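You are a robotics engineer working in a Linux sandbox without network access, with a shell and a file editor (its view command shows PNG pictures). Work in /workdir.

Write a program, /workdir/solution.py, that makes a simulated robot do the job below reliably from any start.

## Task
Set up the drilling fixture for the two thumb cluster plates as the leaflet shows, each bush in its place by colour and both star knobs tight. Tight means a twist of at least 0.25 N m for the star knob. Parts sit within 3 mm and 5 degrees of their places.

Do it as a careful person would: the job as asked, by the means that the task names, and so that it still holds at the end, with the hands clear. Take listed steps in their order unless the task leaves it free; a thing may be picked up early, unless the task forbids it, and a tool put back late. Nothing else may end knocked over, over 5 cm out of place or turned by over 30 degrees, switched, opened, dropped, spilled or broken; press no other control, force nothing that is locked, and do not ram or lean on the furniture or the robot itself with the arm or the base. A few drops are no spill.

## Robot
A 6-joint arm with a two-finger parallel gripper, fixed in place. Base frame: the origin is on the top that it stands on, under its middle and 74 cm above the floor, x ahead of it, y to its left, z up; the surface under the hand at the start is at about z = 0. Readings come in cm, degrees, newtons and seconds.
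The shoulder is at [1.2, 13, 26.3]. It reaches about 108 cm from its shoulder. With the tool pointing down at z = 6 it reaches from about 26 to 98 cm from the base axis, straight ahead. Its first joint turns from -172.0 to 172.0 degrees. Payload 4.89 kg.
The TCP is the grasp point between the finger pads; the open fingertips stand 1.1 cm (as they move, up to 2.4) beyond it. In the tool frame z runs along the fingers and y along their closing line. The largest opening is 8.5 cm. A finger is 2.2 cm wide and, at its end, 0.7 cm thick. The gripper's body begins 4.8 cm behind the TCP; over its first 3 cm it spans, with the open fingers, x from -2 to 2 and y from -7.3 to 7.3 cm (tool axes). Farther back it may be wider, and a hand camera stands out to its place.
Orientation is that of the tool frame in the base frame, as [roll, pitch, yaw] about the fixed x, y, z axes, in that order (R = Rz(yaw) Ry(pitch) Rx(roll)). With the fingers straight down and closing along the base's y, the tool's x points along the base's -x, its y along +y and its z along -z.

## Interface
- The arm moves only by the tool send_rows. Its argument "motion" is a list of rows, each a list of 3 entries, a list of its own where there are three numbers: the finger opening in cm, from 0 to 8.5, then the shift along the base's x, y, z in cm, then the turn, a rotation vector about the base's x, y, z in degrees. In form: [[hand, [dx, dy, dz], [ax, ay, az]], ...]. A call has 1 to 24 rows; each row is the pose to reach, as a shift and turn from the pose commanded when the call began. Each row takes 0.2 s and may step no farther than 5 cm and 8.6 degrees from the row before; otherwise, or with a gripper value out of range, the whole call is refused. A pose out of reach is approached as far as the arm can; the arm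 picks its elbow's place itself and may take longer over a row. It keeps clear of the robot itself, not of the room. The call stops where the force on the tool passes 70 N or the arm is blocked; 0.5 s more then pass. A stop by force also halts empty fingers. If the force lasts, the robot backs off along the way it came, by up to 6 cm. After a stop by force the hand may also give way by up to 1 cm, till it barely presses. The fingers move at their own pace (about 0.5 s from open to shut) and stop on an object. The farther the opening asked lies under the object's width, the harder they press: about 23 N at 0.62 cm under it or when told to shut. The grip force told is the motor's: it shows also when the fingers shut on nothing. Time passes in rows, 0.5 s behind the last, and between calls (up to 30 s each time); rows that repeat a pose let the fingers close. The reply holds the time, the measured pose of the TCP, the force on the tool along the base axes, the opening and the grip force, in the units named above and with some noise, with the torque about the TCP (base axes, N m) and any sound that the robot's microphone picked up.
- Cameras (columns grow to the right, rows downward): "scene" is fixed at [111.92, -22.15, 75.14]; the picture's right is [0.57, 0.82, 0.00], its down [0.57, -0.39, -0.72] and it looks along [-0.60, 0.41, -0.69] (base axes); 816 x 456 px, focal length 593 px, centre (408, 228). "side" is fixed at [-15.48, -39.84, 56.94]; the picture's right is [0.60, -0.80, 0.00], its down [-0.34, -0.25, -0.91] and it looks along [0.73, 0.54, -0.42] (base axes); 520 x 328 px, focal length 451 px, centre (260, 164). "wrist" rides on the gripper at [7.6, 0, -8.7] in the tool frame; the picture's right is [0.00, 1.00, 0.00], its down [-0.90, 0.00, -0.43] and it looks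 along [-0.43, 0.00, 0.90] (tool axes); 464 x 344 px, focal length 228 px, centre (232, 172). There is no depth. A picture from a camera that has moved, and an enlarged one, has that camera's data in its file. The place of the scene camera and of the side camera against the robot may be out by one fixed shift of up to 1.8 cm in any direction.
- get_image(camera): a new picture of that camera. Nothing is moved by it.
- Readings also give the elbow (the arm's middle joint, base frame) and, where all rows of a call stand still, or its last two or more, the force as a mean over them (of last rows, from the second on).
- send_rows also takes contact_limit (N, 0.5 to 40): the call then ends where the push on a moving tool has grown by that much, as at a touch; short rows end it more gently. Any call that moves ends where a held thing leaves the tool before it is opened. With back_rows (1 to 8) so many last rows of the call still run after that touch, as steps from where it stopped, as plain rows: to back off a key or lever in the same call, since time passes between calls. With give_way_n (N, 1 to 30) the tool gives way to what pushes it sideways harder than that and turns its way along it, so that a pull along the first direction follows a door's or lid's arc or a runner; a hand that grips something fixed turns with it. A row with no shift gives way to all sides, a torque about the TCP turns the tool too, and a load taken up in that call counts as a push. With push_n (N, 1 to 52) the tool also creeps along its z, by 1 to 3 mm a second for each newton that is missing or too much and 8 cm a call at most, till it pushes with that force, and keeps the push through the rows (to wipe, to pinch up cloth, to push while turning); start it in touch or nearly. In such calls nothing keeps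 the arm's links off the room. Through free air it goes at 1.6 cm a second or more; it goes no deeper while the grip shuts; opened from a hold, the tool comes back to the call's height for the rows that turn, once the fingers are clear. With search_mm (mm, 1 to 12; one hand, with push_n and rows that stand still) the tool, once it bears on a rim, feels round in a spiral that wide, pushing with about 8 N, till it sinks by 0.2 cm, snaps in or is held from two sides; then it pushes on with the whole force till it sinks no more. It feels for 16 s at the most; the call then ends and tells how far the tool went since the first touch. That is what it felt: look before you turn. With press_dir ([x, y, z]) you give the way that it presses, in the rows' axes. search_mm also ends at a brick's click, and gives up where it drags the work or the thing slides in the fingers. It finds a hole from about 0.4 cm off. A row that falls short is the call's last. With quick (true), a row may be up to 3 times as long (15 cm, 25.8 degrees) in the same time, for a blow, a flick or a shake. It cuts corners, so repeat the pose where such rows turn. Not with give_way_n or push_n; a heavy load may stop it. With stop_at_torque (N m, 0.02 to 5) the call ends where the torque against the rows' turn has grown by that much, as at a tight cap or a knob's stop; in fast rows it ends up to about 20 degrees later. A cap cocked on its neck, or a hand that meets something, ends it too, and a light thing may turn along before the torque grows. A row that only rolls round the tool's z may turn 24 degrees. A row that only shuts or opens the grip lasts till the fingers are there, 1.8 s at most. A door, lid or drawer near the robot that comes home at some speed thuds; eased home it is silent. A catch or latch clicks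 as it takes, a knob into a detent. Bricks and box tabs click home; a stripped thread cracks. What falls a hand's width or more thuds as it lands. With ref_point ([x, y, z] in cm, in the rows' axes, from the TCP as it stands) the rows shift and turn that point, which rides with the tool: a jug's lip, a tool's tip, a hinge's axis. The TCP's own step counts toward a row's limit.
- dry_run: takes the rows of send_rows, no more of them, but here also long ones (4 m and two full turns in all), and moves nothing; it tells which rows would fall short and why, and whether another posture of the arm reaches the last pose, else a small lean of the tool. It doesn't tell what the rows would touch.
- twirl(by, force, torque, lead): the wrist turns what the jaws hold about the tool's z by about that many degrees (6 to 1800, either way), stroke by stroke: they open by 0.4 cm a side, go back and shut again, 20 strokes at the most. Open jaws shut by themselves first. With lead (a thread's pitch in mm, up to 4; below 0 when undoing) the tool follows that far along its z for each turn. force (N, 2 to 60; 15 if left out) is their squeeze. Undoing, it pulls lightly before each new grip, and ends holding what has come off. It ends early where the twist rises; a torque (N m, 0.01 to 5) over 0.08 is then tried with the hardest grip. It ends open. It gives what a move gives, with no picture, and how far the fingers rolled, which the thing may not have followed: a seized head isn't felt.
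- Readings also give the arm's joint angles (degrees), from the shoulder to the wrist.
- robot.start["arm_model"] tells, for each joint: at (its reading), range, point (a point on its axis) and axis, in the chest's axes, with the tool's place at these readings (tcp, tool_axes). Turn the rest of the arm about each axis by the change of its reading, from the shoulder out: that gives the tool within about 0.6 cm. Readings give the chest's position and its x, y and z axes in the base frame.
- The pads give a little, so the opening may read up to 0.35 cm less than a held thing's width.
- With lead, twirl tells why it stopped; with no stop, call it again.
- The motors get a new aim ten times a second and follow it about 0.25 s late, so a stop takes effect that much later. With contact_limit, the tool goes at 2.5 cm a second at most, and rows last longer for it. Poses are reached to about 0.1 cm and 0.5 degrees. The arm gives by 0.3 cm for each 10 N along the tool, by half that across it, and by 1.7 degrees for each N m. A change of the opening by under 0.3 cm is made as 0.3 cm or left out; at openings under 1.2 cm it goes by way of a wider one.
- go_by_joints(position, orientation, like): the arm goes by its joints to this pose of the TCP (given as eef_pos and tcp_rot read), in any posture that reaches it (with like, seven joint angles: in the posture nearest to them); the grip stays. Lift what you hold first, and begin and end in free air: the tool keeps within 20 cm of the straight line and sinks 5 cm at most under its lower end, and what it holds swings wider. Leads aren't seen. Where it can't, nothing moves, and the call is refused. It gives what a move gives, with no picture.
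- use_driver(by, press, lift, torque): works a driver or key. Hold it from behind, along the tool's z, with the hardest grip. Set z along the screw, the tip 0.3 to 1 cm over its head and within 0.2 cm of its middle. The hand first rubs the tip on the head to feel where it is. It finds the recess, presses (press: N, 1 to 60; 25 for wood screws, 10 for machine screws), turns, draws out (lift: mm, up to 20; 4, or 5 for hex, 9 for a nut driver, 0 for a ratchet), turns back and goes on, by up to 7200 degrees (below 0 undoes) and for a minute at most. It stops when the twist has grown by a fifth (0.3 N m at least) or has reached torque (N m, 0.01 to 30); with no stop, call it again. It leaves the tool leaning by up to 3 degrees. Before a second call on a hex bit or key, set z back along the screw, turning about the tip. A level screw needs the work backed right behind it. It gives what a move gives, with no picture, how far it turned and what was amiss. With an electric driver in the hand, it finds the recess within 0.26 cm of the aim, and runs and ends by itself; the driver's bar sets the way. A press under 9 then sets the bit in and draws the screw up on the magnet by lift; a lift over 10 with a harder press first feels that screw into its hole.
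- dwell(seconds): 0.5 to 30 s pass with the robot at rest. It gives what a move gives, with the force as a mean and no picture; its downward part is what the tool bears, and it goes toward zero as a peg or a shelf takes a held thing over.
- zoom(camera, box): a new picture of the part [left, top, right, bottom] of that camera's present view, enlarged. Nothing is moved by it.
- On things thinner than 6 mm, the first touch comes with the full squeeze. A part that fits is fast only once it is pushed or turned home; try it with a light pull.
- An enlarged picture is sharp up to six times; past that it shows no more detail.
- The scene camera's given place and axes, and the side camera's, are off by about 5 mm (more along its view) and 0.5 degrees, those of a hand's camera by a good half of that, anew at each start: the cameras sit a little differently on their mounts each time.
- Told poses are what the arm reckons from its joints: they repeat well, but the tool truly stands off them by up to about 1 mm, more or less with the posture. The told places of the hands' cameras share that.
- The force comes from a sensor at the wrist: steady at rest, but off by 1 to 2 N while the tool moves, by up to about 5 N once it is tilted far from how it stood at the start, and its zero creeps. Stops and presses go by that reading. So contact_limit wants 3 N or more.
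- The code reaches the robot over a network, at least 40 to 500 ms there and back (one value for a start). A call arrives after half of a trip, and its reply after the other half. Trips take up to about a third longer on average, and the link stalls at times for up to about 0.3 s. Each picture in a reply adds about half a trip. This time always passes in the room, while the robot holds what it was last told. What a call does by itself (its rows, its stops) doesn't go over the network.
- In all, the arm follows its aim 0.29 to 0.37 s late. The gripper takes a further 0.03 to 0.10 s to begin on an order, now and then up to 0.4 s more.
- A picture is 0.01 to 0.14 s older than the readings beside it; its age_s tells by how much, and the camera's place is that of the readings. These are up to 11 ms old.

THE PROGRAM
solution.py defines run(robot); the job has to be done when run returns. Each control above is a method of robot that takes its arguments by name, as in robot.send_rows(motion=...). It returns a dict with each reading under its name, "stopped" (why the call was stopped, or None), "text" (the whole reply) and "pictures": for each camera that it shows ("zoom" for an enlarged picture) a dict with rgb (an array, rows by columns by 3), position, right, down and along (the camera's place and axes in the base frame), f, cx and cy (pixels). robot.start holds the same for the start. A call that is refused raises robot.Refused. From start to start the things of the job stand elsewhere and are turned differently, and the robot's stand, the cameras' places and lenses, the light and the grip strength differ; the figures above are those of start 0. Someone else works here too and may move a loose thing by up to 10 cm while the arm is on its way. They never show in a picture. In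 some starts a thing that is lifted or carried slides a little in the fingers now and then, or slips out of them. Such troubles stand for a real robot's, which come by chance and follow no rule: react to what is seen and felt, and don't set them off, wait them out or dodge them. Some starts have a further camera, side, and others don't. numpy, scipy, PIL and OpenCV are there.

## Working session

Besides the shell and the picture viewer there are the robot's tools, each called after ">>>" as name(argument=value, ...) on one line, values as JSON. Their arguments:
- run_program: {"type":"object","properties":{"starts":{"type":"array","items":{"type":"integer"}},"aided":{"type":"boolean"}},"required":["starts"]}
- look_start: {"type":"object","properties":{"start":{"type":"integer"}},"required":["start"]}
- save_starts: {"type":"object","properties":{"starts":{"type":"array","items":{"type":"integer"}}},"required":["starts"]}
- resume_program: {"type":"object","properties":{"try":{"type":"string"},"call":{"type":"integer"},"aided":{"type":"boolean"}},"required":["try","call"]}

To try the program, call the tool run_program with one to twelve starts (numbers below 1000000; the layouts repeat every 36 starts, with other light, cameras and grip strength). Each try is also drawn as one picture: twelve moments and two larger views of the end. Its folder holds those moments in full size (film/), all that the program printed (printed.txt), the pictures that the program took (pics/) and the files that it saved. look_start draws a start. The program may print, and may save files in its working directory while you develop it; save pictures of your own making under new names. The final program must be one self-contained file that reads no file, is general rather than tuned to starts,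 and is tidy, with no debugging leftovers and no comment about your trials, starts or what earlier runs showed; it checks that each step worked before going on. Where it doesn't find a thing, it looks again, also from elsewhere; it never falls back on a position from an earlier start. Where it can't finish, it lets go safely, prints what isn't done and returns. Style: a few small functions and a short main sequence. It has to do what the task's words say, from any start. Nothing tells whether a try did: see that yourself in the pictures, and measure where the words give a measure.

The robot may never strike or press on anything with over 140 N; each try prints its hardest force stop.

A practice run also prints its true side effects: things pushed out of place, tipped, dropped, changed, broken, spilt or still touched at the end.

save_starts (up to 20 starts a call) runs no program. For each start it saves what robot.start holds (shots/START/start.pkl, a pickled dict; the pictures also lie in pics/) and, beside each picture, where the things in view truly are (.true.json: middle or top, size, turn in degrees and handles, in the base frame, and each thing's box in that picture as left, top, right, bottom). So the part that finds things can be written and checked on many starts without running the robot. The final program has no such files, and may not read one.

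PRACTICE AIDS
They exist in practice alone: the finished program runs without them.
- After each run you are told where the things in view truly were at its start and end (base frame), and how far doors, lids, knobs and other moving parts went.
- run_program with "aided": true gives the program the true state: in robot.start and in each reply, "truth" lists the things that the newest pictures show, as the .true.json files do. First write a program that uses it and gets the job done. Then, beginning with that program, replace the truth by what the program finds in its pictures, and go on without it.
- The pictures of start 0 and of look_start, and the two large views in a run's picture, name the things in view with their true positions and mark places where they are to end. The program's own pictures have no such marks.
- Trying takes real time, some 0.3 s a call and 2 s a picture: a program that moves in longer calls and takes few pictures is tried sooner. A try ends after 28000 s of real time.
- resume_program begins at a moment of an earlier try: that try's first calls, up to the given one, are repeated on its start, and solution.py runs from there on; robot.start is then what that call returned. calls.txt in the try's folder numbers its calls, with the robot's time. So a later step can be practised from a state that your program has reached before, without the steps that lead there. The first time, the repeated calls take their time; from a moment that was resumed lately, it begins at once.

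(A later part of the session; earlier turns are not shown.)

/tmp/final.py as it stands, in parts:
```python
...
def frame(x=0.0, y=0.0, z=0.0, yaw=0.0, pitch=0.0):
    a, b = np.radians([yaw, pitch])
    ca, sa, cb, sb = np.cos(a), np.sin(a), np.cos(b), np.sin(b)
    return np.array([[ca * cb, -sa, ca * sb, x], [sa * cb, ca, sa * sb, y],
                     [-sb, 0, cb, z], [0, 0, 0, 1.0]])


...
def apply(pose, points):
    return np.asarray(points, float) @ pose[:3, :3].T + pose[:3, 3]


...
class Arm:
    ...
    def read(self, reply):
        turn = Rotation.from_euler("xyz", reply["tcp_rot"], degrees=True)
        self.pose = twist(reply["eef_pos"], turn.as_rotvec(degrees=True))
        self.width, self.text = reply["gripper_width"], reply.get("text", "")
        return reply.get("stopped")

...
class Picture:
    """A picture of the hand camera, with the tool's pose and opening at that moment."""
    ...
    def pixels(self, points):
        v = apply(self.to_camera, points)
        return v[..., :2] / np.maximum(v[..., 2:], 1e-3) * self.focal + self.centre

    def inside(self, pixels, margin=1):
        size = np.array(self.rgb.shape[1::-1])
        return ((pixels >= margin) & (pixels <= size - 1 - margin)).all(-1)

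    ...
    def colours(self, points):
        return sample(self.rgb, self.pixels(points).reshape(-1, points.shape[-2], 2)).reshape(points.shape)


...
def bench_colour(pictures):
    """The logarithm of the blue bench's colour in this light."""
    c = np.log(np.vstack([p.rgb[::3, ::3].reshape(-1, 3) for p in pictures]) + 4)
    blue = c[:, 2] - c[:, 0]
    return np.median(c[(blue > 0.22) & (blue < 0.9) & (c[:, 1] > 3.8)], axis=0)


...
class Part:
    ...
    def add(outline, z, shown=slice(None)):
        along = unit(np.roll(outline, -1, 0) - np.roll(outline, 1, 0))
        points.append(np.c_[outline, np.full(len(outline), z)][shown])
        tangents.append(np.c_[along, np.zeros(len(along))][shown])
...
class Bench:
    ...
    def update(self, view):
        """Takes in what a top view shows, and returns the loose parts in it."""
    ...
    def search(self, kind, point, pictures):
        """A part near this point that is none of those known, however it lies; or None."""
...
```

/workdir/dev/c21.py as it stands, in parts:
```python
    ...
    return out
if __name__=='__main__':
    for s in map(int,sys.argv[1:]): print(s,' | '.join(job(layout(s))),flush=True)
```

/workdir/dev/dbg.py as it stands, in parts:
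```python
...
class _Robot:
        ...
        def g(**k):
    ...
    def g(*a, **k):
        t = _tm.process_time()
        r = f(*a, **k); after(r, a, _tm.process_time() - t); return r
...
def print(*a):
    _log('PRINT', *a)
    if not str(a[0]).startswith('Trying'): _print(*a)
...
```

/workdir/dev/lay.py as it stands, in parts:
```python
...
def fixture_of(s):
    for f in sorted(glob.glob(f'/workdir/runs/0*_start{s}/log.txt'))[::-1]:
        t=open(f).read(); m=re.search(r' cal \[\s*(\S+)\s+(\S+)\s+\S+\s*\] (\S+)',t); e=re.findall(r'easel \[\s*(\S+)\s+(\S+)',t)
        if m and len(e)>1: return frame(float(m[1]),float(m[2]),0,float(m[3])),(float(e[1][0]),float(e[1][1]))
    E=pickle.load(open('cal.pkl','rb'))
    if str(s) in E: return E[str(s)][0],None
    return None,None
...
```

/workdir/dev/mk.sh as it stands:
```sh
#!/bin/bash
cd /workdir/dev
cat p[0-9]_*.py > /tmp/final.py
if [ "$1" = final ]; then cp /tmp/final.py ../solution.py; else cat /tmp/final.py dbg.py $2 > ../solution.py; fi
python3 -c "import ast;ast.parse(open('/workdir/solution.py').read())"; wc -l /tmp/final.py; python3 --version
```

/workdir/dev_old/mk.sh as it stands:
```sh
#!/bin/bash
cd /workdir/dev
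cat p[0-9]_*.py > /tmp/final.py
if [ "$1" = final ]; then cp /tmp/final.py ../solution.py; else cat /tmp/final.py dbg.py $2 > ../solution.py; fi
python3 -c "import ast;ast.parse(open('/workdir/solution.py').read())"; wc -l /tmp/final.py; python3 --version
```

View /tmp/m.png

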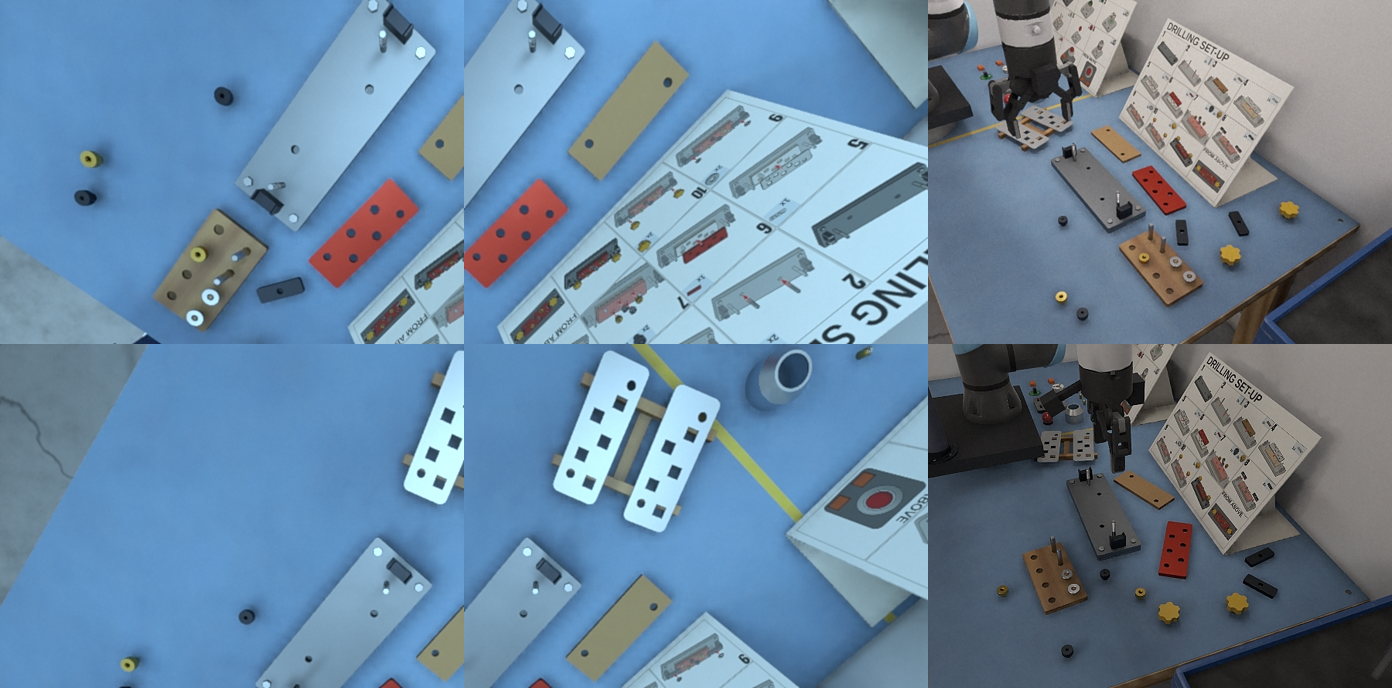

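```bash
cd /workdir/dev; cat > only.py <<'E'

LEAFLET = LEAFLET[1:2]
_S.update(verbose=True, wall=200, sim=75)
E
./mk.sh dev only.py; sed -n '36,47p' ../runs/026_start21/log.txt | cut -c1-250
cat > col.py <<'E'
from devlib import *
import re,os
from PIL import Image
def load(f):
    d=json.load(open(f.replace('.png','.json'))); d['rgb']=np.array(Image.open(f).convert('RGB')); return Picture(d,8.5,np.eye(4))
def runs():
    seen=set()
    for r in sorted(glob.glob('/workdir/runs/0[12]*_start*'))[::-1]:
        s=int(r.split('start')[1]); f=r+'/log.txt'
        if s in seen or not os.path.exists(f): continue
        m=re.search(r' cal \[\s*(\S+)\s+(\S+)\s+\S+\s*\] (\S+)',open(f).read())
        F=frame(float(m[1]),float(m[2]),0,float(m[3])) if m else frame(50,28.5) if s==22 else None
        if F is None: continue
        seen.add(s); yield s,r,F
if __name__=='__main__':
  for s,r,F in sorted(runs(),key=lambda x:x[0]):
    P=[load(f) for f in sorted(glob.glob(r+'/pics/*zoom.png'))[:8]]
    b=bench_colour(P); pts=apply(F,[(x,y,1.7) for x in np.linspace(-8,8,9) for y in (-3,0,3)])
    c=np.vstack([p.colours(pts[None])[0][p.inside(p.pixels(pts))] for p in P]); g=np.median(np.log(c+4),0)
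    w=np.array(Image.open(r+'/pics/000_wrist.png').convert('RGB')).astype(float)
    print(s,'bench',np.exp(b).round(),'B-R %.2f ol %.2f'%(b[2]-b[0],b[1]-(b[0]+b[2])/2),'| base B-R %.2f ol %.2f dG %.2f'%(g[2]-g[0],g[1]-(g[0]+g[2])/2,g[1]-b[1]),'| diff %.2f ratio %.2f'%(b[2]-b[0]-g[2]+g[0],1-(g[2]-g[0])/(b[2]-b[0])))
E
python3 col.py
```

```text
1600 /tmp/final.py
Python 3.13.15
 151.1 c103      fit look_in_hand backing board share 0.91 d [ 0.03 -0.01 -0.08] rot [-0.3   0.16  0.02]
 158.4 c106      lower missing 0.11 w 5.59
 162.2 c109      fit is_seen_at backing board share 0.87 d [ 0.06 -0.01  0.  ] rot [ 0.    0.   -0.28]
 162.2 c109  DONE backing board
 168.3 c114    near [('thumb cluster plate', [-29.3, -0.1, 1.4], 0.95), ('thumb cluster plate', [-34.0, -7.9, 1.4], 0.97)]
 168.3 c115    plan thumb cluster plate [-29.31  -0.06   1.4 ] tilt 0 to [0.  0.  2.7] 0 cpu 0.5 dry 0 slant 18/18 tool [-0.52  0.    1.62] take 1.0/6.80 leave 2.4/6.80
 176.8 c119      fit take_hold thumb cluster plate share 0.85 d [-0.02  0.04  0.  ] rot [ 0.    0.   -0.05]
 180.6 c121      lower missing -0.02 w 6.80
 190.5 c127      send_rows {} | 2, 0.0, 1.0]] stopped in row 7: the held thing left the tool; the commanded pose is now the measured one [-8.53  0.4  10.09] [  6.  -42.9  14. ] w 1.05 []
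 190.5 c127  PRINT Trying again: a move was stopped (stopped in row 7: the held thing left the tool; the commanded pose is now the measured one).
 193.5 c129      send_rows {} | stopped in row 4: the held thing left the tool; the commanded pose is now the measured one [-9.83  1.15 13.45] [ 0.3 -0.8 -0.9] w 1.67 []
 210.2 c142    HUNT thumb cluster plate at [-8.    0.26  2.  ] cpu 4 None truth []
0 bench [ 78. 104. 132.] B-R 0.53 ol 0.02 | base B-R 0.18 ol 0.02 dG 0.16 | diff 0.34 ratio 0.65
1 bench [116. 142. 167.] B-R 0.36 ol 0.02 | base B-R 0.04 ol 0.01 dG 0.12 | diff 0.32 ratio 0.88
2 bench [ 96. 113. 134.] B-R 0.33 ol -0.00 | base B-R 0.01 ol -0.01 dG 0.19 | diff 0.32 ratio 0.96
3 bench [103. 126. 148.] B-R 0.36 ol 0.02 | base B-R 0.03 ol 0.01 dG 0.16 | diff 0.33 ratio 0.92
4 bench [ 91. 113. 140.] B-R 0.43 ol 0.00 | base B-R 0.09 ol -0.00 dG 0.15 | diff 0.34 ratio 0.79
5 bench [106. 128. 155.] B-R 0.38 ol -0.00 | base B-R 0.07 ol -0.01 dG 0.12 | diff 0.31 ratio 0.82
6 bench [ 92. 118. 145.] B-R 0.45 ol 0.02 | base B-R 0.11 ol 0.01 dG 0.22 | diff 0.35 ratio 0.77
7 bench [101. 122. 137.] B-R 0.30 ol 0.04 | base B-R -0.03 ol 0.03 dG 0.21 | diff 0.33 ratio 1.09
8 bench [109. 134. 156.] B-R 0.36 ol 0.03 | base B-R 0.04 ol 0.01 dG 0.01 | diff 0.32 ratio 0.89
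9 bench [ 93. 115. 142.] B-R 0.42 ol 0.00 | base B-R 0.09 ol -0.00 dG 0.25 | diff 0.34 ratio 0.80
10 bench [ 80. 100. 119.] B-R 0.40 ol 0.02 | base B-R 0.04 ol 0.02 dG 0.19 | diff 0.36 ratio 0.90
11 bench [ 88. 108. 131.] B-R 0.40 ol 0.01 | base B-R 0.06 ol 0.00 dG 0.23 | diff 0.34 ratio 0.84
12 bench [ 97. 115. 139.] B-R 0.36 ol -0.01 | base B-R 0.03 ol -0.02 dG 0.16 | diff 0.33 ratio 0.91
13 bench [ 87. 107. 127.] B-R 0.38 ol 0.02 | base B-R 0.05 ol 0.02 dG 0.17 | diff 0.33 ratio 0.87
14 bench [ 96. 120. 144.] B-R 0.41 ol 0.02 | base B-R 0.08 ol 0.01 dG 0.11 | diff 0.32 ratio 0.79
15 bench [100. 126. 156.] B-R 0.44 ol 0.01 | base B-R 0.12 ol -0.01 dG 0.12 | diff 0.33 ratio 0.74
17 bench [ 82. 100. 122.] B-R 0.40 ol -0.00 | base B-R 0.07 ol 0.00 dG 0.12 | diff 0.33 ratio 0.83
20 bench [ 92. 109. 125.] B-R 0.31 ol 0.02 | base B-R -0.02 ol 0.01 dG 0.22 | diff 0.33 ratio 1.08
21 bench [ 85. 108. 132.] B-R 0.44 ol 0.02 | base B-R 0.09 ol 0.01 dG 0.30 | diff 0.35 ratio 0.79
22 bench [102. 150. 197.] B-R 0.66 ol 0.06 | base B-R 0.39 ol 0.05 dG 0.14 | diff 0.26 ratio 0.40
23 bench [ 89. 106. 127.] B-R 0.36 ol -0.00 | base B-R 0.02 ol -0.01 dG 0.25 | diff 0.34 ratio 0.95
24 bench [ 97. 110. 126.] B-R 0.26 ol -0.01 | base B-R -0.07 ol -0.01 dG 0.19 | diff 0.33 ratio 1.26
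25 bench [ 95. 116. 139.] B-R 0.38 ol 0.01 | base B-R 0.04 ol 0.00 dG 0.25 | diff 0.34 ratio 0.89
26 bench [ 89. 108. 131.] B-R 0.39 ol 0.00 | base B-R 0.05 ol -0.01 dG 0.16 | diff 0.33 ratio 0.86
27 bench [104. 122. 145.] B-R 0.33 ol -0.01 | base B-R 0.01 ol -0.02 dG 0.15 | diff 0.32 ratio 0.98
36 bench [ 88. 102. 113.] B-R 0.25 ol 0.02 | base B-R -0.09 ol 0.02 dG 0.23 | diff 0.34 ratio 1.35
38 bench [108. 124. 147.] B-R 0.31 ol -0.02 | base B-R -0.02 ol -0.02 dG 0.17 | diff 0.33 ratio 1.07
42 bench [111. 132. 159.] B-R 0.36 ol -0.01 | base B-R 0.02 ol -0.01 dG 0.20 | diff 0.34 ratio 0.95
43 bench [ 97. 119. 144.] B-R 0.40 ol 0.01 | base B-R 0.06 ol 0.00 dG 0.30 | diff 0.33 ratio 0.84
44 bench [ 95. 116. 141.] B-R 0.39 ol 0.00 | base B-R 0.09 ol -0.01 dG 0.06 | diff 0.31 ratio 0.78
45 bench [104. 116. 132.] B-R 0.24 ol -0.01 | base B-R -0.09 ol -0.02 dG 0.30 | diff 0.33 ratio 1.37
46 bench [ 95. 114. 142.] B-R 0.40 ol -0.02 | base B-R 0.08 ol -0.04 dG 0.14 | diff 0.32 ratio 0.80
47 bench [ 95. 112. 134.] B-R 0.34 ol -0.01 | base B-R -0.00 ol -0.01 dG 0.18 | diff 0.35 ratio 1.01
48 bench [ 72.  86. 101.] B-R 0.34 ol 0.01 | base B-R -0.01 ol 0.01 dG 0.36 | diff 0.35 ratio 1.03
49 bench [ 96. 118. 141.] B-R 0.38 ol 0.01 | base B-R 0.04 ol 0.00 dG 0.35 | diff 0.35 ratio 0.90
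50 bench [ 88. 111. 135.] B-R 0.43 ol 0.02 | base B-R 0.08 ol 0.01 dG 0.17 | diff 0.34 ratio 0.80
51 bench [115. 143. 170.] B-R 0.39 ol 0.02 | base B-R 0.05 ol 0.01 dG 0.19 | diff 0.34 ratio 0.87
52 bench [ 89. 107. 132.] B-R 0.39 ol -0.01 | base B-R 0.04 ol -0.01 dG 0.28 | diff 0.35 ratio 0.90
53 bench [ 95. 118. 144.] B-R 0.42 ol 0.01 | base B-R 0.09 ol -0.01 dG 0.14 | diff 0.32 ratio 0.78
54 bench [105. 136. 168.] B-R 0.47 ol 0.02 | base B-R 0.14 ol 0.01 dG 0.13 | diff 0.33 ratio 0.70
55 bench [ 85. 102. 124.] B-R 0.38 ol -0.01 | base B-R 0.06 ol -0.01 dG 0.11 | diff 0.32 ratio 0.85
```

>>> run_program(starts=[24], aided=true)

```text
start 24: the program ran to its end; ended at 75 s after 88 calls; force stops 0; side effects: none; picture: runs/027_start24/film.png
truly, at the start (base frame, cm): backing board middle [36.1, -34.7, 0.5], turned 115.0 degrees; thumb cluster plate middle [18.4, -9.3, 1.6], turned -107.0 degrees; thumb cluster plate middle [27.2, -11.8, 1.6], turned -105.0 degrees; drill template middle [35.3, -56.0, 0.5], turned 59.0 degrees; wide drill bush middle [23.6, -65.3, 1.0], turned 94.0 degrees; narrow drill bush middle [18.7, -58.5, 1.0], turned 149.0 degrees; narrow drill bush middle [7.7, -72.5, 1.0], turned 45.0 degrees; wide drill bush middle [-0.8, -56.0, 1.0], turned -27.0 degrees; locating pin middle [10.8, -48.7, 3.0], turned -85.0 degrees; clamp strap middle [46.4, -70.8, 0.5], turned 121.0 degrees; clamp washer middle [11.6, -56.7, 2.2], turned -85.0 degrees; locating pin middle [11.2, -52.7, 3.0], turned -85.0 degrees; clamp strap middle [50.6, -64.1, 0.5], turned 10.0 degrees; clamp washer middle [11.9, -60.7, 2.2], turned -85.0 degrees; star knob middle [26.7, -71.5, 1.3], turned -118.0 degrees; star knob middle [39.2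, -73.7, 1.3], turned 71.0 degrees
truly, at the end (base frame, cm): backing board middle [36.1, -34.7, 0.5], turned 115.0 degrees; thumb cluster plate middle [18.4, -9.3, 1.6], turned -107.0 degrees; thumb cluster plate middle [27.2, -11.8, 1.6], turned -105.0 degrees; drill template middle [35.3, -56.0, 0.5], turned 59.0 degrees; wide drill bush middle [23.6, -65.3, 1.0], turned 94.0 degrees; narrow drill bush middle [18.7, -58.5, 1.0], turned 149.0 degrees; narrow drill bush middle [7.7, -72.5, 1.0], turned 45.0 degrees; wide drill bush middle [-0.8, -56.0, 1.0], turned -27.0 degrees; locating pin middle [10.8, -48.7, 3.0], turned -85.0 degrees; clamp strap middle [46.4, -70.8, 0.5], turned 121.0 degrees; clamp washer middle [11.6, -56.7, 2.2], turned -85.0 degrees; locating pin middle [11.2, -52.7, 3.0], turned -85.0 degrees; clamp strap middle [50.6, -64.1, 0.5], turned 10.0 degrees; clamp washer middle [11.9, -60.7, 2.2], turned -85.0 degrees; star knob middle [26.7, -71.5, 1.3], turned -118.0 degrees; star knob middle [39.2, -73.7, 1.3], turned 71.0 degrees
^^^^^^^^^^^^^^^^^^^^^^^^^^^^^^^^^^^^^^^^^^^^^^^^^^^^^^^^^^^^^^^^^^^^^^^^
  File "solution.py", line 1189, in travel
    if not go_to(arm, bench, goal):
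           ~~~~~^^^^^^^^^^^^^^^^^^
  File "solution.py", line 1632, in g
    r = f(*a, **k); after(r, a, _tm.process_time() - t); return r
  File "solution.py", line 1181, in go_to
    if arm.can_follow(*path):
       ~~~~~~~~~~~~~~^^^^^^^
  File "solution.py", line 208, in can_follow
    return "fall short" not in self.robot.dry_run(motion=self.motion(rows))["text"]
                               ~~~~~~~~~~~~~~~~~~^^^^^^^^^^^^^^^^^^^^^^^^^^
  File "solution.py", line 1617, in g
    if _tm.time() - _T0 > _S.get('wall', 4200) or _S.get('t', 0) > _S.get('sim', 2400): raise RuntimeError('dev guard')
                                                                                        ^^^^^^^^^^^^^^^^^^^^^^^^^^^^^^^
RuntimeError: dev guard

t=75 retries=0 hunts=0 rss=167MB
```

```bash
cd /workdir; grep DRY runs/027_start24/log.txt | sed -n '3p;9p' | cut -c1-800; grep -h DRY runs/027_start24/log.txt | sed 's/.*(row [0-9]*: //; s/short by.*cm and//; s/\[\[.*//' | sed 's/[0-9.]* degrees//' | sort | uniq -c
```

```text
  46.8 c42       DRY would fall short: row 7, 8, 9 (row 7: the arm would meet the robot's body; short by 9.4 cm and 30.0 degrees; no clear posture reaches the last pose from here; it does with the tool turned by [0.0, 30.0, 0.0] degrees about the base axes) [[-4.0, 6.0, 0.0, -7.0, -4.0, -16.0], [-4.0, 6.0, -17.0, -7.0, -4.0, -16.0], [-4.0, 6.0, -19.0, -7.0, -4.0, -16.0], [-4.0, 6.0, -17.0, -7.0, -4.0, -16.0], [-4.0, 6.0, -9.0, -7.0, -4.0, -16.0], [-22.0, 4.0, -9.0, -9.0, -0.0, -73.0], [-40.0, 2.0, -9.0, -9.0, 4.0, -131.0], [-40.0, 2.0, -17.0, -9.0, 4.0, -131.0], [-40.0, 2.0, -19.0, -9.0, 4.0, -131.0]]
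  46.8 c48       DRY would fall short: row 8, 9, 10 (row 8: the arm would meet the robot's body; short by 10.9 cm and 35.0 degrees; no clear posture reaches the last pose from here; it does with the tool turned by [0.0, 30.0, 0.0] degrees about the base axes) [[-4.0, 5.0, 0.0, -2.0, -1.0, -16.0], [-4.0, 5.0, -17.0, -2.0, -1.0, -16.0], [-4.0, 5.0, -19.0, -2.0, -1.0, -16.0], [-4.0, 5.0, -17.0, -2.0, -1.0, -16.0], [-4.0, 5.0, -9.0, -2.0, -1.0, -16.0], [-16.0, 4.0, -9.0, -5.0, -0.0, -54.0], [-28.0, 3.0, -9.0, -5.0, 0.0, -93.0], [-40.0, 2.0, -9.0, -2.0, 1.0, -131.0], [-40.0, 2.0, -17.0, -2.0, 1.0, -131.0], [-40.0, 2.0, -19.0, -2.0, 1.0, -131.0]]
     18 the arm would meet the robot's body;  ; no clear posture reaches the last pose from here) 
      6 the arm would meet the robot's body;  ; no clear posture reaches the last pose from here; it does with the tool turned by [0.0, 15.0, 0.0] degrees about the base axes) 
     18 the arm would meet the robot's body;  ; no clear posture reaches the last pose from here; it does with the tool turned by [0.0, 30.0, 0.0] degrees about the base axes) 
      1 the arm would meet the robot's body;  ; no clear posture reaches the last pose from here; it does with the tool turned by [21.0, 21.0, -4.0] degrees about the base axes) 
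      1 the arm would meet the robot's body;  ; no clear posture reaches the last pose from here; it does with the tool turned by [21.0, 21.0, 2.0] degrees about the base axes) 
      2 the arm would meet the robot's body;  ; no clear posture reaches the last pose from here; it does with the tool turned by [30.0, 0.0, -3.0] degrees about the base axes) 
      2 the arm would meet the robot's body;  ; no clear posture reaches the last pose from here; it does with the tool turned by [30.0, 0.0, 0.0] degrees about the base axes) 
```

```bash
cd /workdir; ls; ls dev; wc -l dev/p*_*.py; cat dev/mk.sh
```

```text
dev
dev_old
leaf.py
lg.sh
montage.py
pics
runs
shots
solution.py
start0
tr.py
c1.py
c10.py
c11.py
c12.py
c13.py
c14.py
c15.py
c16.py
c17.py
c18.py
c19.py
c2.py
c20.py
c21.py
c22.py
c23.py
c24.py
c3.py
c4.py
c5.py
c6.py
c7.py
c8.py
c9.py
cal.pkl
col.py
d1.py
d3.py
d4.py
d5.py
d6.py
dbg.py
devlib.py
drop.py
e0.npy
e1.py
e2.py
e3.py
e4.py
lay.py
m1.py
m2.py
m3.py
m4.py
m5.py
meas.py
mk.sh
only.py
p1_arm.py
p2_pic.py
p3_parts.py
p4_see.py
p5_bench.py
p6_plan.py
p7_do.py
p9_main.py
short.py
x0.py
  210 dev/p1_arm.py
  148 dev/p2_pic.py
  139 dev/p3_parts.py
  263 dev/p4_see.py
  176 dev/p5_bench.py
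  234 dev/p6_plan.py
  385 dev/p7_do.py
   45 dev/p9_main.py
 1600 total
#!/bin/bash
cd /workdir/dev
cat p[0-9]_*.py > /tmp/final.py
if [ "$1" = final ]; then cp /tmp/final.py ../solution.py; else cat /tmp/final.py dbg.py $2 > ../solution.py; fi
python3 -c "import ast;ast.parse(open('/workdir/solution.py').read())"; wc -l /tmp/final.py; python3 --version
```

```bash
cd /workdir/dev; cat p1_arm.py p2_pic.py
```

```text
"""Sets up the drilling fixture for the two thumb cluster plates, as its leaflet shows.

Lengths are in cm, angles in degrees, poses are 4x4 matrices. The fixture's frame has x along
the base, y toward the leaflet and z = 0 on the bench. A part's frame lies under its middle.
"""
import heapq
from functools import cache
from itertools import islice, product

import cv2
import numpy as np
from scipy.ndimage import map_coordinates
from scipy.optimize import least_squares
from scipy.spatial import cKDTree
from scipy.spatial.transform import Rotation


class Trouble(Exception):
    """A step did not work."""


class Impasse(Trouble):
    """A step cannot be done, however often it is tried."""


# ---------------------------------------------------------------- geometry

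def frame(x=0.0, y=0.0, z=0.0, yaw=0.0, pitch=0.0):
    a, b = np.radians([yaw, pitch])
    ca, sa, cb, sb = np.cos(a), np.sin(a), np.cos(b), np.sin(b)
    return np.array([[ca * cb, -sa, ca * sb, x], [sa * cb, ca, sa * sb, y],
                     [-sb, 0, cb, z], [0, 0, 0, 1.0]])


def twist(shift, turn):
    pose = np.eye(4)
    pose[:3, :3] = Rotation.from_rotvec(turn, degrees=True).as_matrix()
    pose[:3, 3] = shift
    return pose


def turn_of(pose):
    return Rotation.from_matrix(pose[:3, :3]).as_rotvec(degrees=True)


def inv(pose):
    return np.linalg.inv(pose)


def apply(pose, points):
    return np.asarray(points, float) @ pose[:3, :3].T + pose[:3, 3]


def raised(pose, height):
    return frame(z=height) @ pose


def at_height(pose, z):
    return raised(pose, z - pose[2, 3])


def length(vectors):
    return np.linalg.norm(vectors, axis=-1)


def unit(vectors):
    return vectors / np.maximum(length(vectors), 1e-9)[..., None]


def wrap(angle, period=360.0):
    return (angle + period / 2) % period - period / 2


def bearing(vector):
    return np.degrees(np.arctan2(vector[1], vector[0]))


def apart(a, b):
    return length(a[:2, 3] - b[:2, 3])


def tilt_of(pose):
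    return np.degrees(np.arccos(np.clip(pose[2, 2], -1, 1)))


# ---------------------------------------------------------------- the arm

DOWN = np.diag([-1.0, 1.0, -1.0, 1.0])
SHOULDER = np.array([6.0, 0.0, 26.3])
UPPER_ARM, FOREARM, WRIST_ASIDE, WRIST_LINK, HAND_LENGTH = 42.5, 39.2, 13.35, 10.0, 24.2
CAMERA_MOUNT = np.array([[0, -0.9028, -0.4301, 7.644], [1, 0, 0, 0.0],
                         [0, -0.4301, 0.9028, -8.6], [0, 0, 0, 1]])
MAX_OPENING = 8.5


def tip_reach(opening):
    """How far the fingertips stand beyond the TCP."""
    return np.interp(opening, [0, 1, 2, 3, 4, 5.6, 7, 8.5],
                     [2.39, 2.42, 2.41, 2.36, 2.23, 1.97, 1.61, 1.09])


def posture(tool):
    """The arm's heading, its stretch from shoulder to wrist, and the last joint's angle."""
    wrist = tool[:3, 3] - HAND_LENGTH * tool[:3, 2] - SHOULDER
    aside = np.degrees(np.arcsin(min(1.0, WRIST_ASIDE / length(wrist[:2]))))
    heading = bearing(wrist) - aside
    ahead, left = frame(yaw=heading)[:3, :2].T
    link = unit(np.cross(left, tool[:3, 2]))
    joint = wrist + WRIST_LINK * link
    roll = bearing([tool[:3, 1] @ np.cross(tool[:3, 2], link), -tool[:3, 1] @ link])
    return heading, np.hypot(joint @ ahead, joint[2]), roll


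def in_reach(tool, spare=0.5):
    _, stretch, roll = posture(tool)
    return 15.3 < stretch < UPPER_ARM + FOREARM - spare and abs(roll) < 170


def coordinates(tool):
    """Position, lean and yaw; the yaw is counted on so that the last joint stays in range."""
    axis = np.cross([0, 0, -1.0], tool[:3, 2])
    lean = unit(axis) * tilt_of(tool @ DOWN)
    yaw = bearing((twist(np.zeros(3), -lean) @ tool @ DOWN)[:, 0])
    heading, _, roll = posture(tool)
    return np.r_[tool[:3, 3], lean, heading - roll + wrap(yaw - heading + roll)]


def from_coordinates(c):
    return twist(c[:3], c[3:6]) @ frame(yaw=c[6]) @ DOWN


def is_same(a, b):
    return length(a[:3, 3] - b[:3, 3]) < 0.15 and length(turn_of(a @ inv(b))) < 0.5


def rows_through(poses, step, turn=8.2):
    """Poses at most one row apart, from the first of these through the others."""
    rows = []
    for a, b in zip(poses, poses[1:]):
        a, b = coordinates(a), coordinates(b)
        d = b - a
        count = int(max(length(d[:3]) / step, (length(d[3:6]) + abs(d[6])) / turn)) + 1
        rows += [from_coordinates(a + d * (i + 1) / count) for i in range(count)]
    return rows


class Arm:
    """Moves the arm by absolute poses, and keeps its latest readings and what it holds."""

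    def __init__(self, robot):
        self.robot, self.load = robot, None
        self.read(robot.start)
        self.opening = min(MAX_OPENING, self.width)

    def read(self, reply):
        turn = Rotation.from_euler("xyz", reply["tcp_rot"], degrees=True)
        self.pose = twist(reply["eef_pos"], turn.as_rotvec(degrees=True))
        self.width, self.text = reply["gripper_width"], reply.get("text", "")
        return reply.get("stopped")

    def motion(self, poses):
        """The rows for these poses; their turns run on past half a circle without a jump."""
        rows, last = [], np.zeros(3)
        for pose in poses:
            turn = turn_of(pose @ inv(self.pose))
            last = min((turn, turn - 360 * unit(turn)), key=lambda t: length(t - last))
            rows.append([float(self.opening), (pose - self.pose)[:3, 3].tolist(), last.tolist()])
        return rows

    def call(self, control, **arguments):
        try:
            return self.read(control(**arguments))
        except self.robot.Refused as refusal:
            raise Trouble(f"the robot refused ({refusal})") from refusal

    def send(self, rows, **options):
        return self.call(self.robot.send_rows, motion=self.motion(rows), **options)

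    def twirl(self, turn, torque):
        lead = PITCH_MM if turn > 0 else -PITCH_MM
        self.call(self.robot.twirl, by=turn, force=20, torque=torque, lead=lead)

    def glide(self, goal, step, **options):
        """Goes straight to a pose; returns why it stopped on the way, if it did."""
        for _ in range(8):
            rows = rows_through([self.pose, goal], step)
            batch = rows[:20] if len(rows) > 22 else rows + rows[-1:]
            stopped = self.send(batch, **options)
            if stopped or "out of reach" in self.text:
                return stopped or "out of reach"
            if len(rows) <= 22:
                return None
        return "no headway"

    def move(self, goal, step=4.8):
        stopped = self.glide(goal, step)
        if stopped:
            raise Trouble(f"a move was stopped ({stopped})")

    def grip(self, opening):
        self.opening = min(MAX_OPENING, opening)
        self.send([self.pose] * 2)

    def can_follow(self, *poses):
        """Asks the robot whether it gets through these poses."""
        rows = rows_through([self.pose, *poses], 60.0, 60.0)
        try:
            return "fall short" not in self.robot.dry_run(motion=self.motion(rows))["text"]
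        except self.robot.Refused:
            return False

# ---------------------------------------------------------------- pictures

FOCAL, PICTURE = 227.5, np.array([464, 344])
CLEAR_ROWS = 205            # above this row the open fingers hide nothing
LEAST_STEEPNESS = 0.55      # the sine of the flattest line of sight that is of use


def sample(image, pixels):
    return cv2.remap(image, pixels.astype(np.float32), None, cv2.INTER_LINEAR,
                     borderMode=cv2.BORDER_REPLICATE)


class Picture:
    """A picture of the hand camera, with the tool's pose and opening at that moment."""

    def __init__(self, data, opening, mount_error):
        self.rgb = data["rgb"].astype(np.float32)
        self.smooth = cv2.GaussianBlur(np.sqrt(self.rgb), (0, 0), 0.9)
        self.grain = 0.04 + 2.5 * np.median(length(self.smooth[::4, 1::4] - self.smooth[::4, ::4]))
        self.focal, self.centre = data["f"], np.array([data["cx"], data["cy"]]) - 0.5
        axes = Rotation.from_matrix(np.array([data["right"], data["down"], data["along"]]).T)
        self.told = twist(data["position"], axes.as_rotvec(degrees=True))
        self.tool = self.told @ inv(CAMERA_MOUNT)
        self.opening = opening
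        self.correct(mount_error)

    def correct(self, mount_error):
        self.camera = self.told @ mount_error
        self.eye, self.to_camera = self.camera[:3, 3], inv(self.camera)

    def pixels(self, points):
        v = apply(self.to_camera, points)
        return v[..., :2] / np.maximum(v[..., 2:], 1e-3) * self.focal + self.centre

    def inside(self, pixels, margin=1):
        size = np.array(self.rgb.shape[1::-1])
        return ((pixels >= margin) & (pixels <= size - 1 - margin)).all(-1)

    def shows(self, point):
        return self.inside(self.pixels(point)) and unit(self.eye - point)[2] > LEAST_STEEPNESS

    def shifted(self, point, z):
        """The point at height z that is seen where this one is."""
        return self.eye + (point - self.eye) * (z - self.eye[2]) / (point[2] - self.eye[2])

    def colours(self, points):
        return sample(self.rgb, self.pixels(points).reshape(-1, points.shape[-2], 2)).reshape(points.shape)


class Camera:
    """The hand camera, with the error of its mount and the bench's colour in this light."""

    def __init__(self, arm):
        self.arm, self.error, self.bench = arm, np.eye(4), None

    def take(self, *box):
        reply = self.arm.robot.zoom(camera="wrist", box=[float(side) for side in box])
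        return Picture(reply["pictures"]["zoom"], self.arm.width, self.error)

    def ahead(self):
        return self.take(94, 0, 370, CLEAR_ROWS)

    def wide(self):
        return [self.take(0, 0, 276, CLEAR_ROWS), self.take(188, 0, 464, CLEAR_ROWS)]

    def close_up(self, kind, pose):
        """A picture that is enlarged to this part and a margin round it."""
        points = apply(inv(self.arm.pose @ CAMERA_MOUNT @ self.error) @ pose, kind.hull)
        pixels = points[:, :2] / points[:, 2:] * FOCAL + PICTURE / 2
        size = (np.ptp(pixels, axis=0) + 3.0 * FOCAL / points[:, 2].mean()) / PICTURE
        half = PICTURE / 2 * np.clip(size.max(), 0.25, 1)
        middle = np.clip((pixels.min(0) + pixels.max(0)) / 2, half, PICTURE - half)
        return self.take(*(middle - half), *(middle + half))


def viewpoint(point, distance, yaw, lean):
    """The tool's pose from which the camera has this point amid its clear rows."""
    tool = frame(yaw=yaw, pitch=lean) @ DOWN
    sight = unit(np.array([0, (CLEAR_ROWS - PICTURE[1]) / 2 / FOCAL, 1]))
    return frame(*(point - apply(tool @ CAMERA_MOUNT, distance * sight))) @ tool


def bench_colour(pictures):
    """The logarithm of the blue bench's colour in this light."""
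    c = np.log(np.vstack([p.rgb[::3, ::3].reshape(-1, 3) for p in pictures]) + 4)
    blue = c[:, 2] - c[:, 0]
    return np.median(c[(blue > 0.22) & (blue < 0.9) & (c[:, 1] > 3.8)], axis=0)


def colour_classes(rgb, bench):
    """How well each colour fits each class, from 0 to 1; the bench serves as the reference."""
    def over(value, limit, soft):
        return np.clip((value - limit) / soft + 0.5, 0, 1)
    red, green, blue = np.moveaxis(np.log(rgb + 4) - bench, -1, 0)
    warm = (red - blue) / (bench[2] - bench[0])         # 0 on the bench, 1 on neutral grey
    olive = green - (red + blue) / 2
    neutral = 1 - over(warm, 1.55, 0.3)
    dark = neutral * np.maximum(over(warm, 0.28, 0.2) * over(-green, 0.36, 0.2),
                                over(-green, 0.85, 0.3))
    coloured = (1 - neutral) * (1 - over(-green, 1.7, 0.4))
    yellow = coloured * over(olive, 0.115, 0.05)
    crimson = coloured * over(-olive, 0.17, 0.1)
    grey = neutral * over(warm, 0.48, 0.25) * (1 - dark)
    return {"dark": dark, "grey": grey, "yellow": yellow, "red": crimson,
            "gold": np.maximum(yellow, over(warm, 1.15, 0.2) * over(green, 0.3, 0.2)),
            "wood": np.clip(coloured - yellow - crimson, 0, 1),
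            "bench": np.clip(neutral - dark - grey, 0, 1)}


class TopView:
    """Pictures laid flat on a level plane, and sorted into colour classes."""

    def __init__(self, pictures, bench, centre, size, scale):
        self.pictures, self.pose, self.scale = pictures, centre, scale
        self.size = np.round(np.array(size) * scale).astype(int)
        points = self.points(np.stack(np.meshgrid(*map(np.arange, self.size)), -1))
        self.rgb = np.zeros(points.shape, np.float32)
        self.source = np.full(points.shape[:2], -1)
        steepest = np.full(points.shape[:2], LEAST_STEEPNESS)
        for i, picture in enumerate(pictures):
            steep = unit(picture.eye - points)[..., 2]
            take = picture.inside(picture.pixels(points)) & (steep > steepest)
            self.rgb[take] = picture.colours(points)[take]
            self.source[take], steepest[take] = i, steep[take]
        self.seen = (self.source >= 0).astype(np.float32)
        classes = colour_classes(cv2.GaussianBlur(self.rgb, (0, 0), 0.7), bench)
        self.classes = {name: (c * self.seen).astype(np.float32) for name, c in classes.items()}

    def points(self, cells):
        xy = (np.asarray(cells) - (self.size - 1) / 2) / self.scale
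        return apply(self.pose, np.concatenate([xy, np.zeros_like(xy[..., :1])], -1))

    def cells(self, points):
        return apply(inv(self.pose), points)[..., :2] * self.scale + (self.size - 1) / 2

    def share(self, colour, point, radius):
        """How much of the surroundings of this point has this colour."""
        spots = self.cells(point + np.c_[ring(radius), np.zeros(len(ring(radius)))])
        return float(sample(self.classes[colour], spots[None]).mean())

    def shows(self, points):
        cells = self.cells(points)
        return bool(((cells > 0) & (cells < self.size - 1)).all() and sample(self.seen, cells[None]).all())

    def picture_at(self, point):
        column, row = np.round(self.cells(point)).astype(int)
        return self.pictures[self.source[row, column]] if self.shows(point[None]) else None
```

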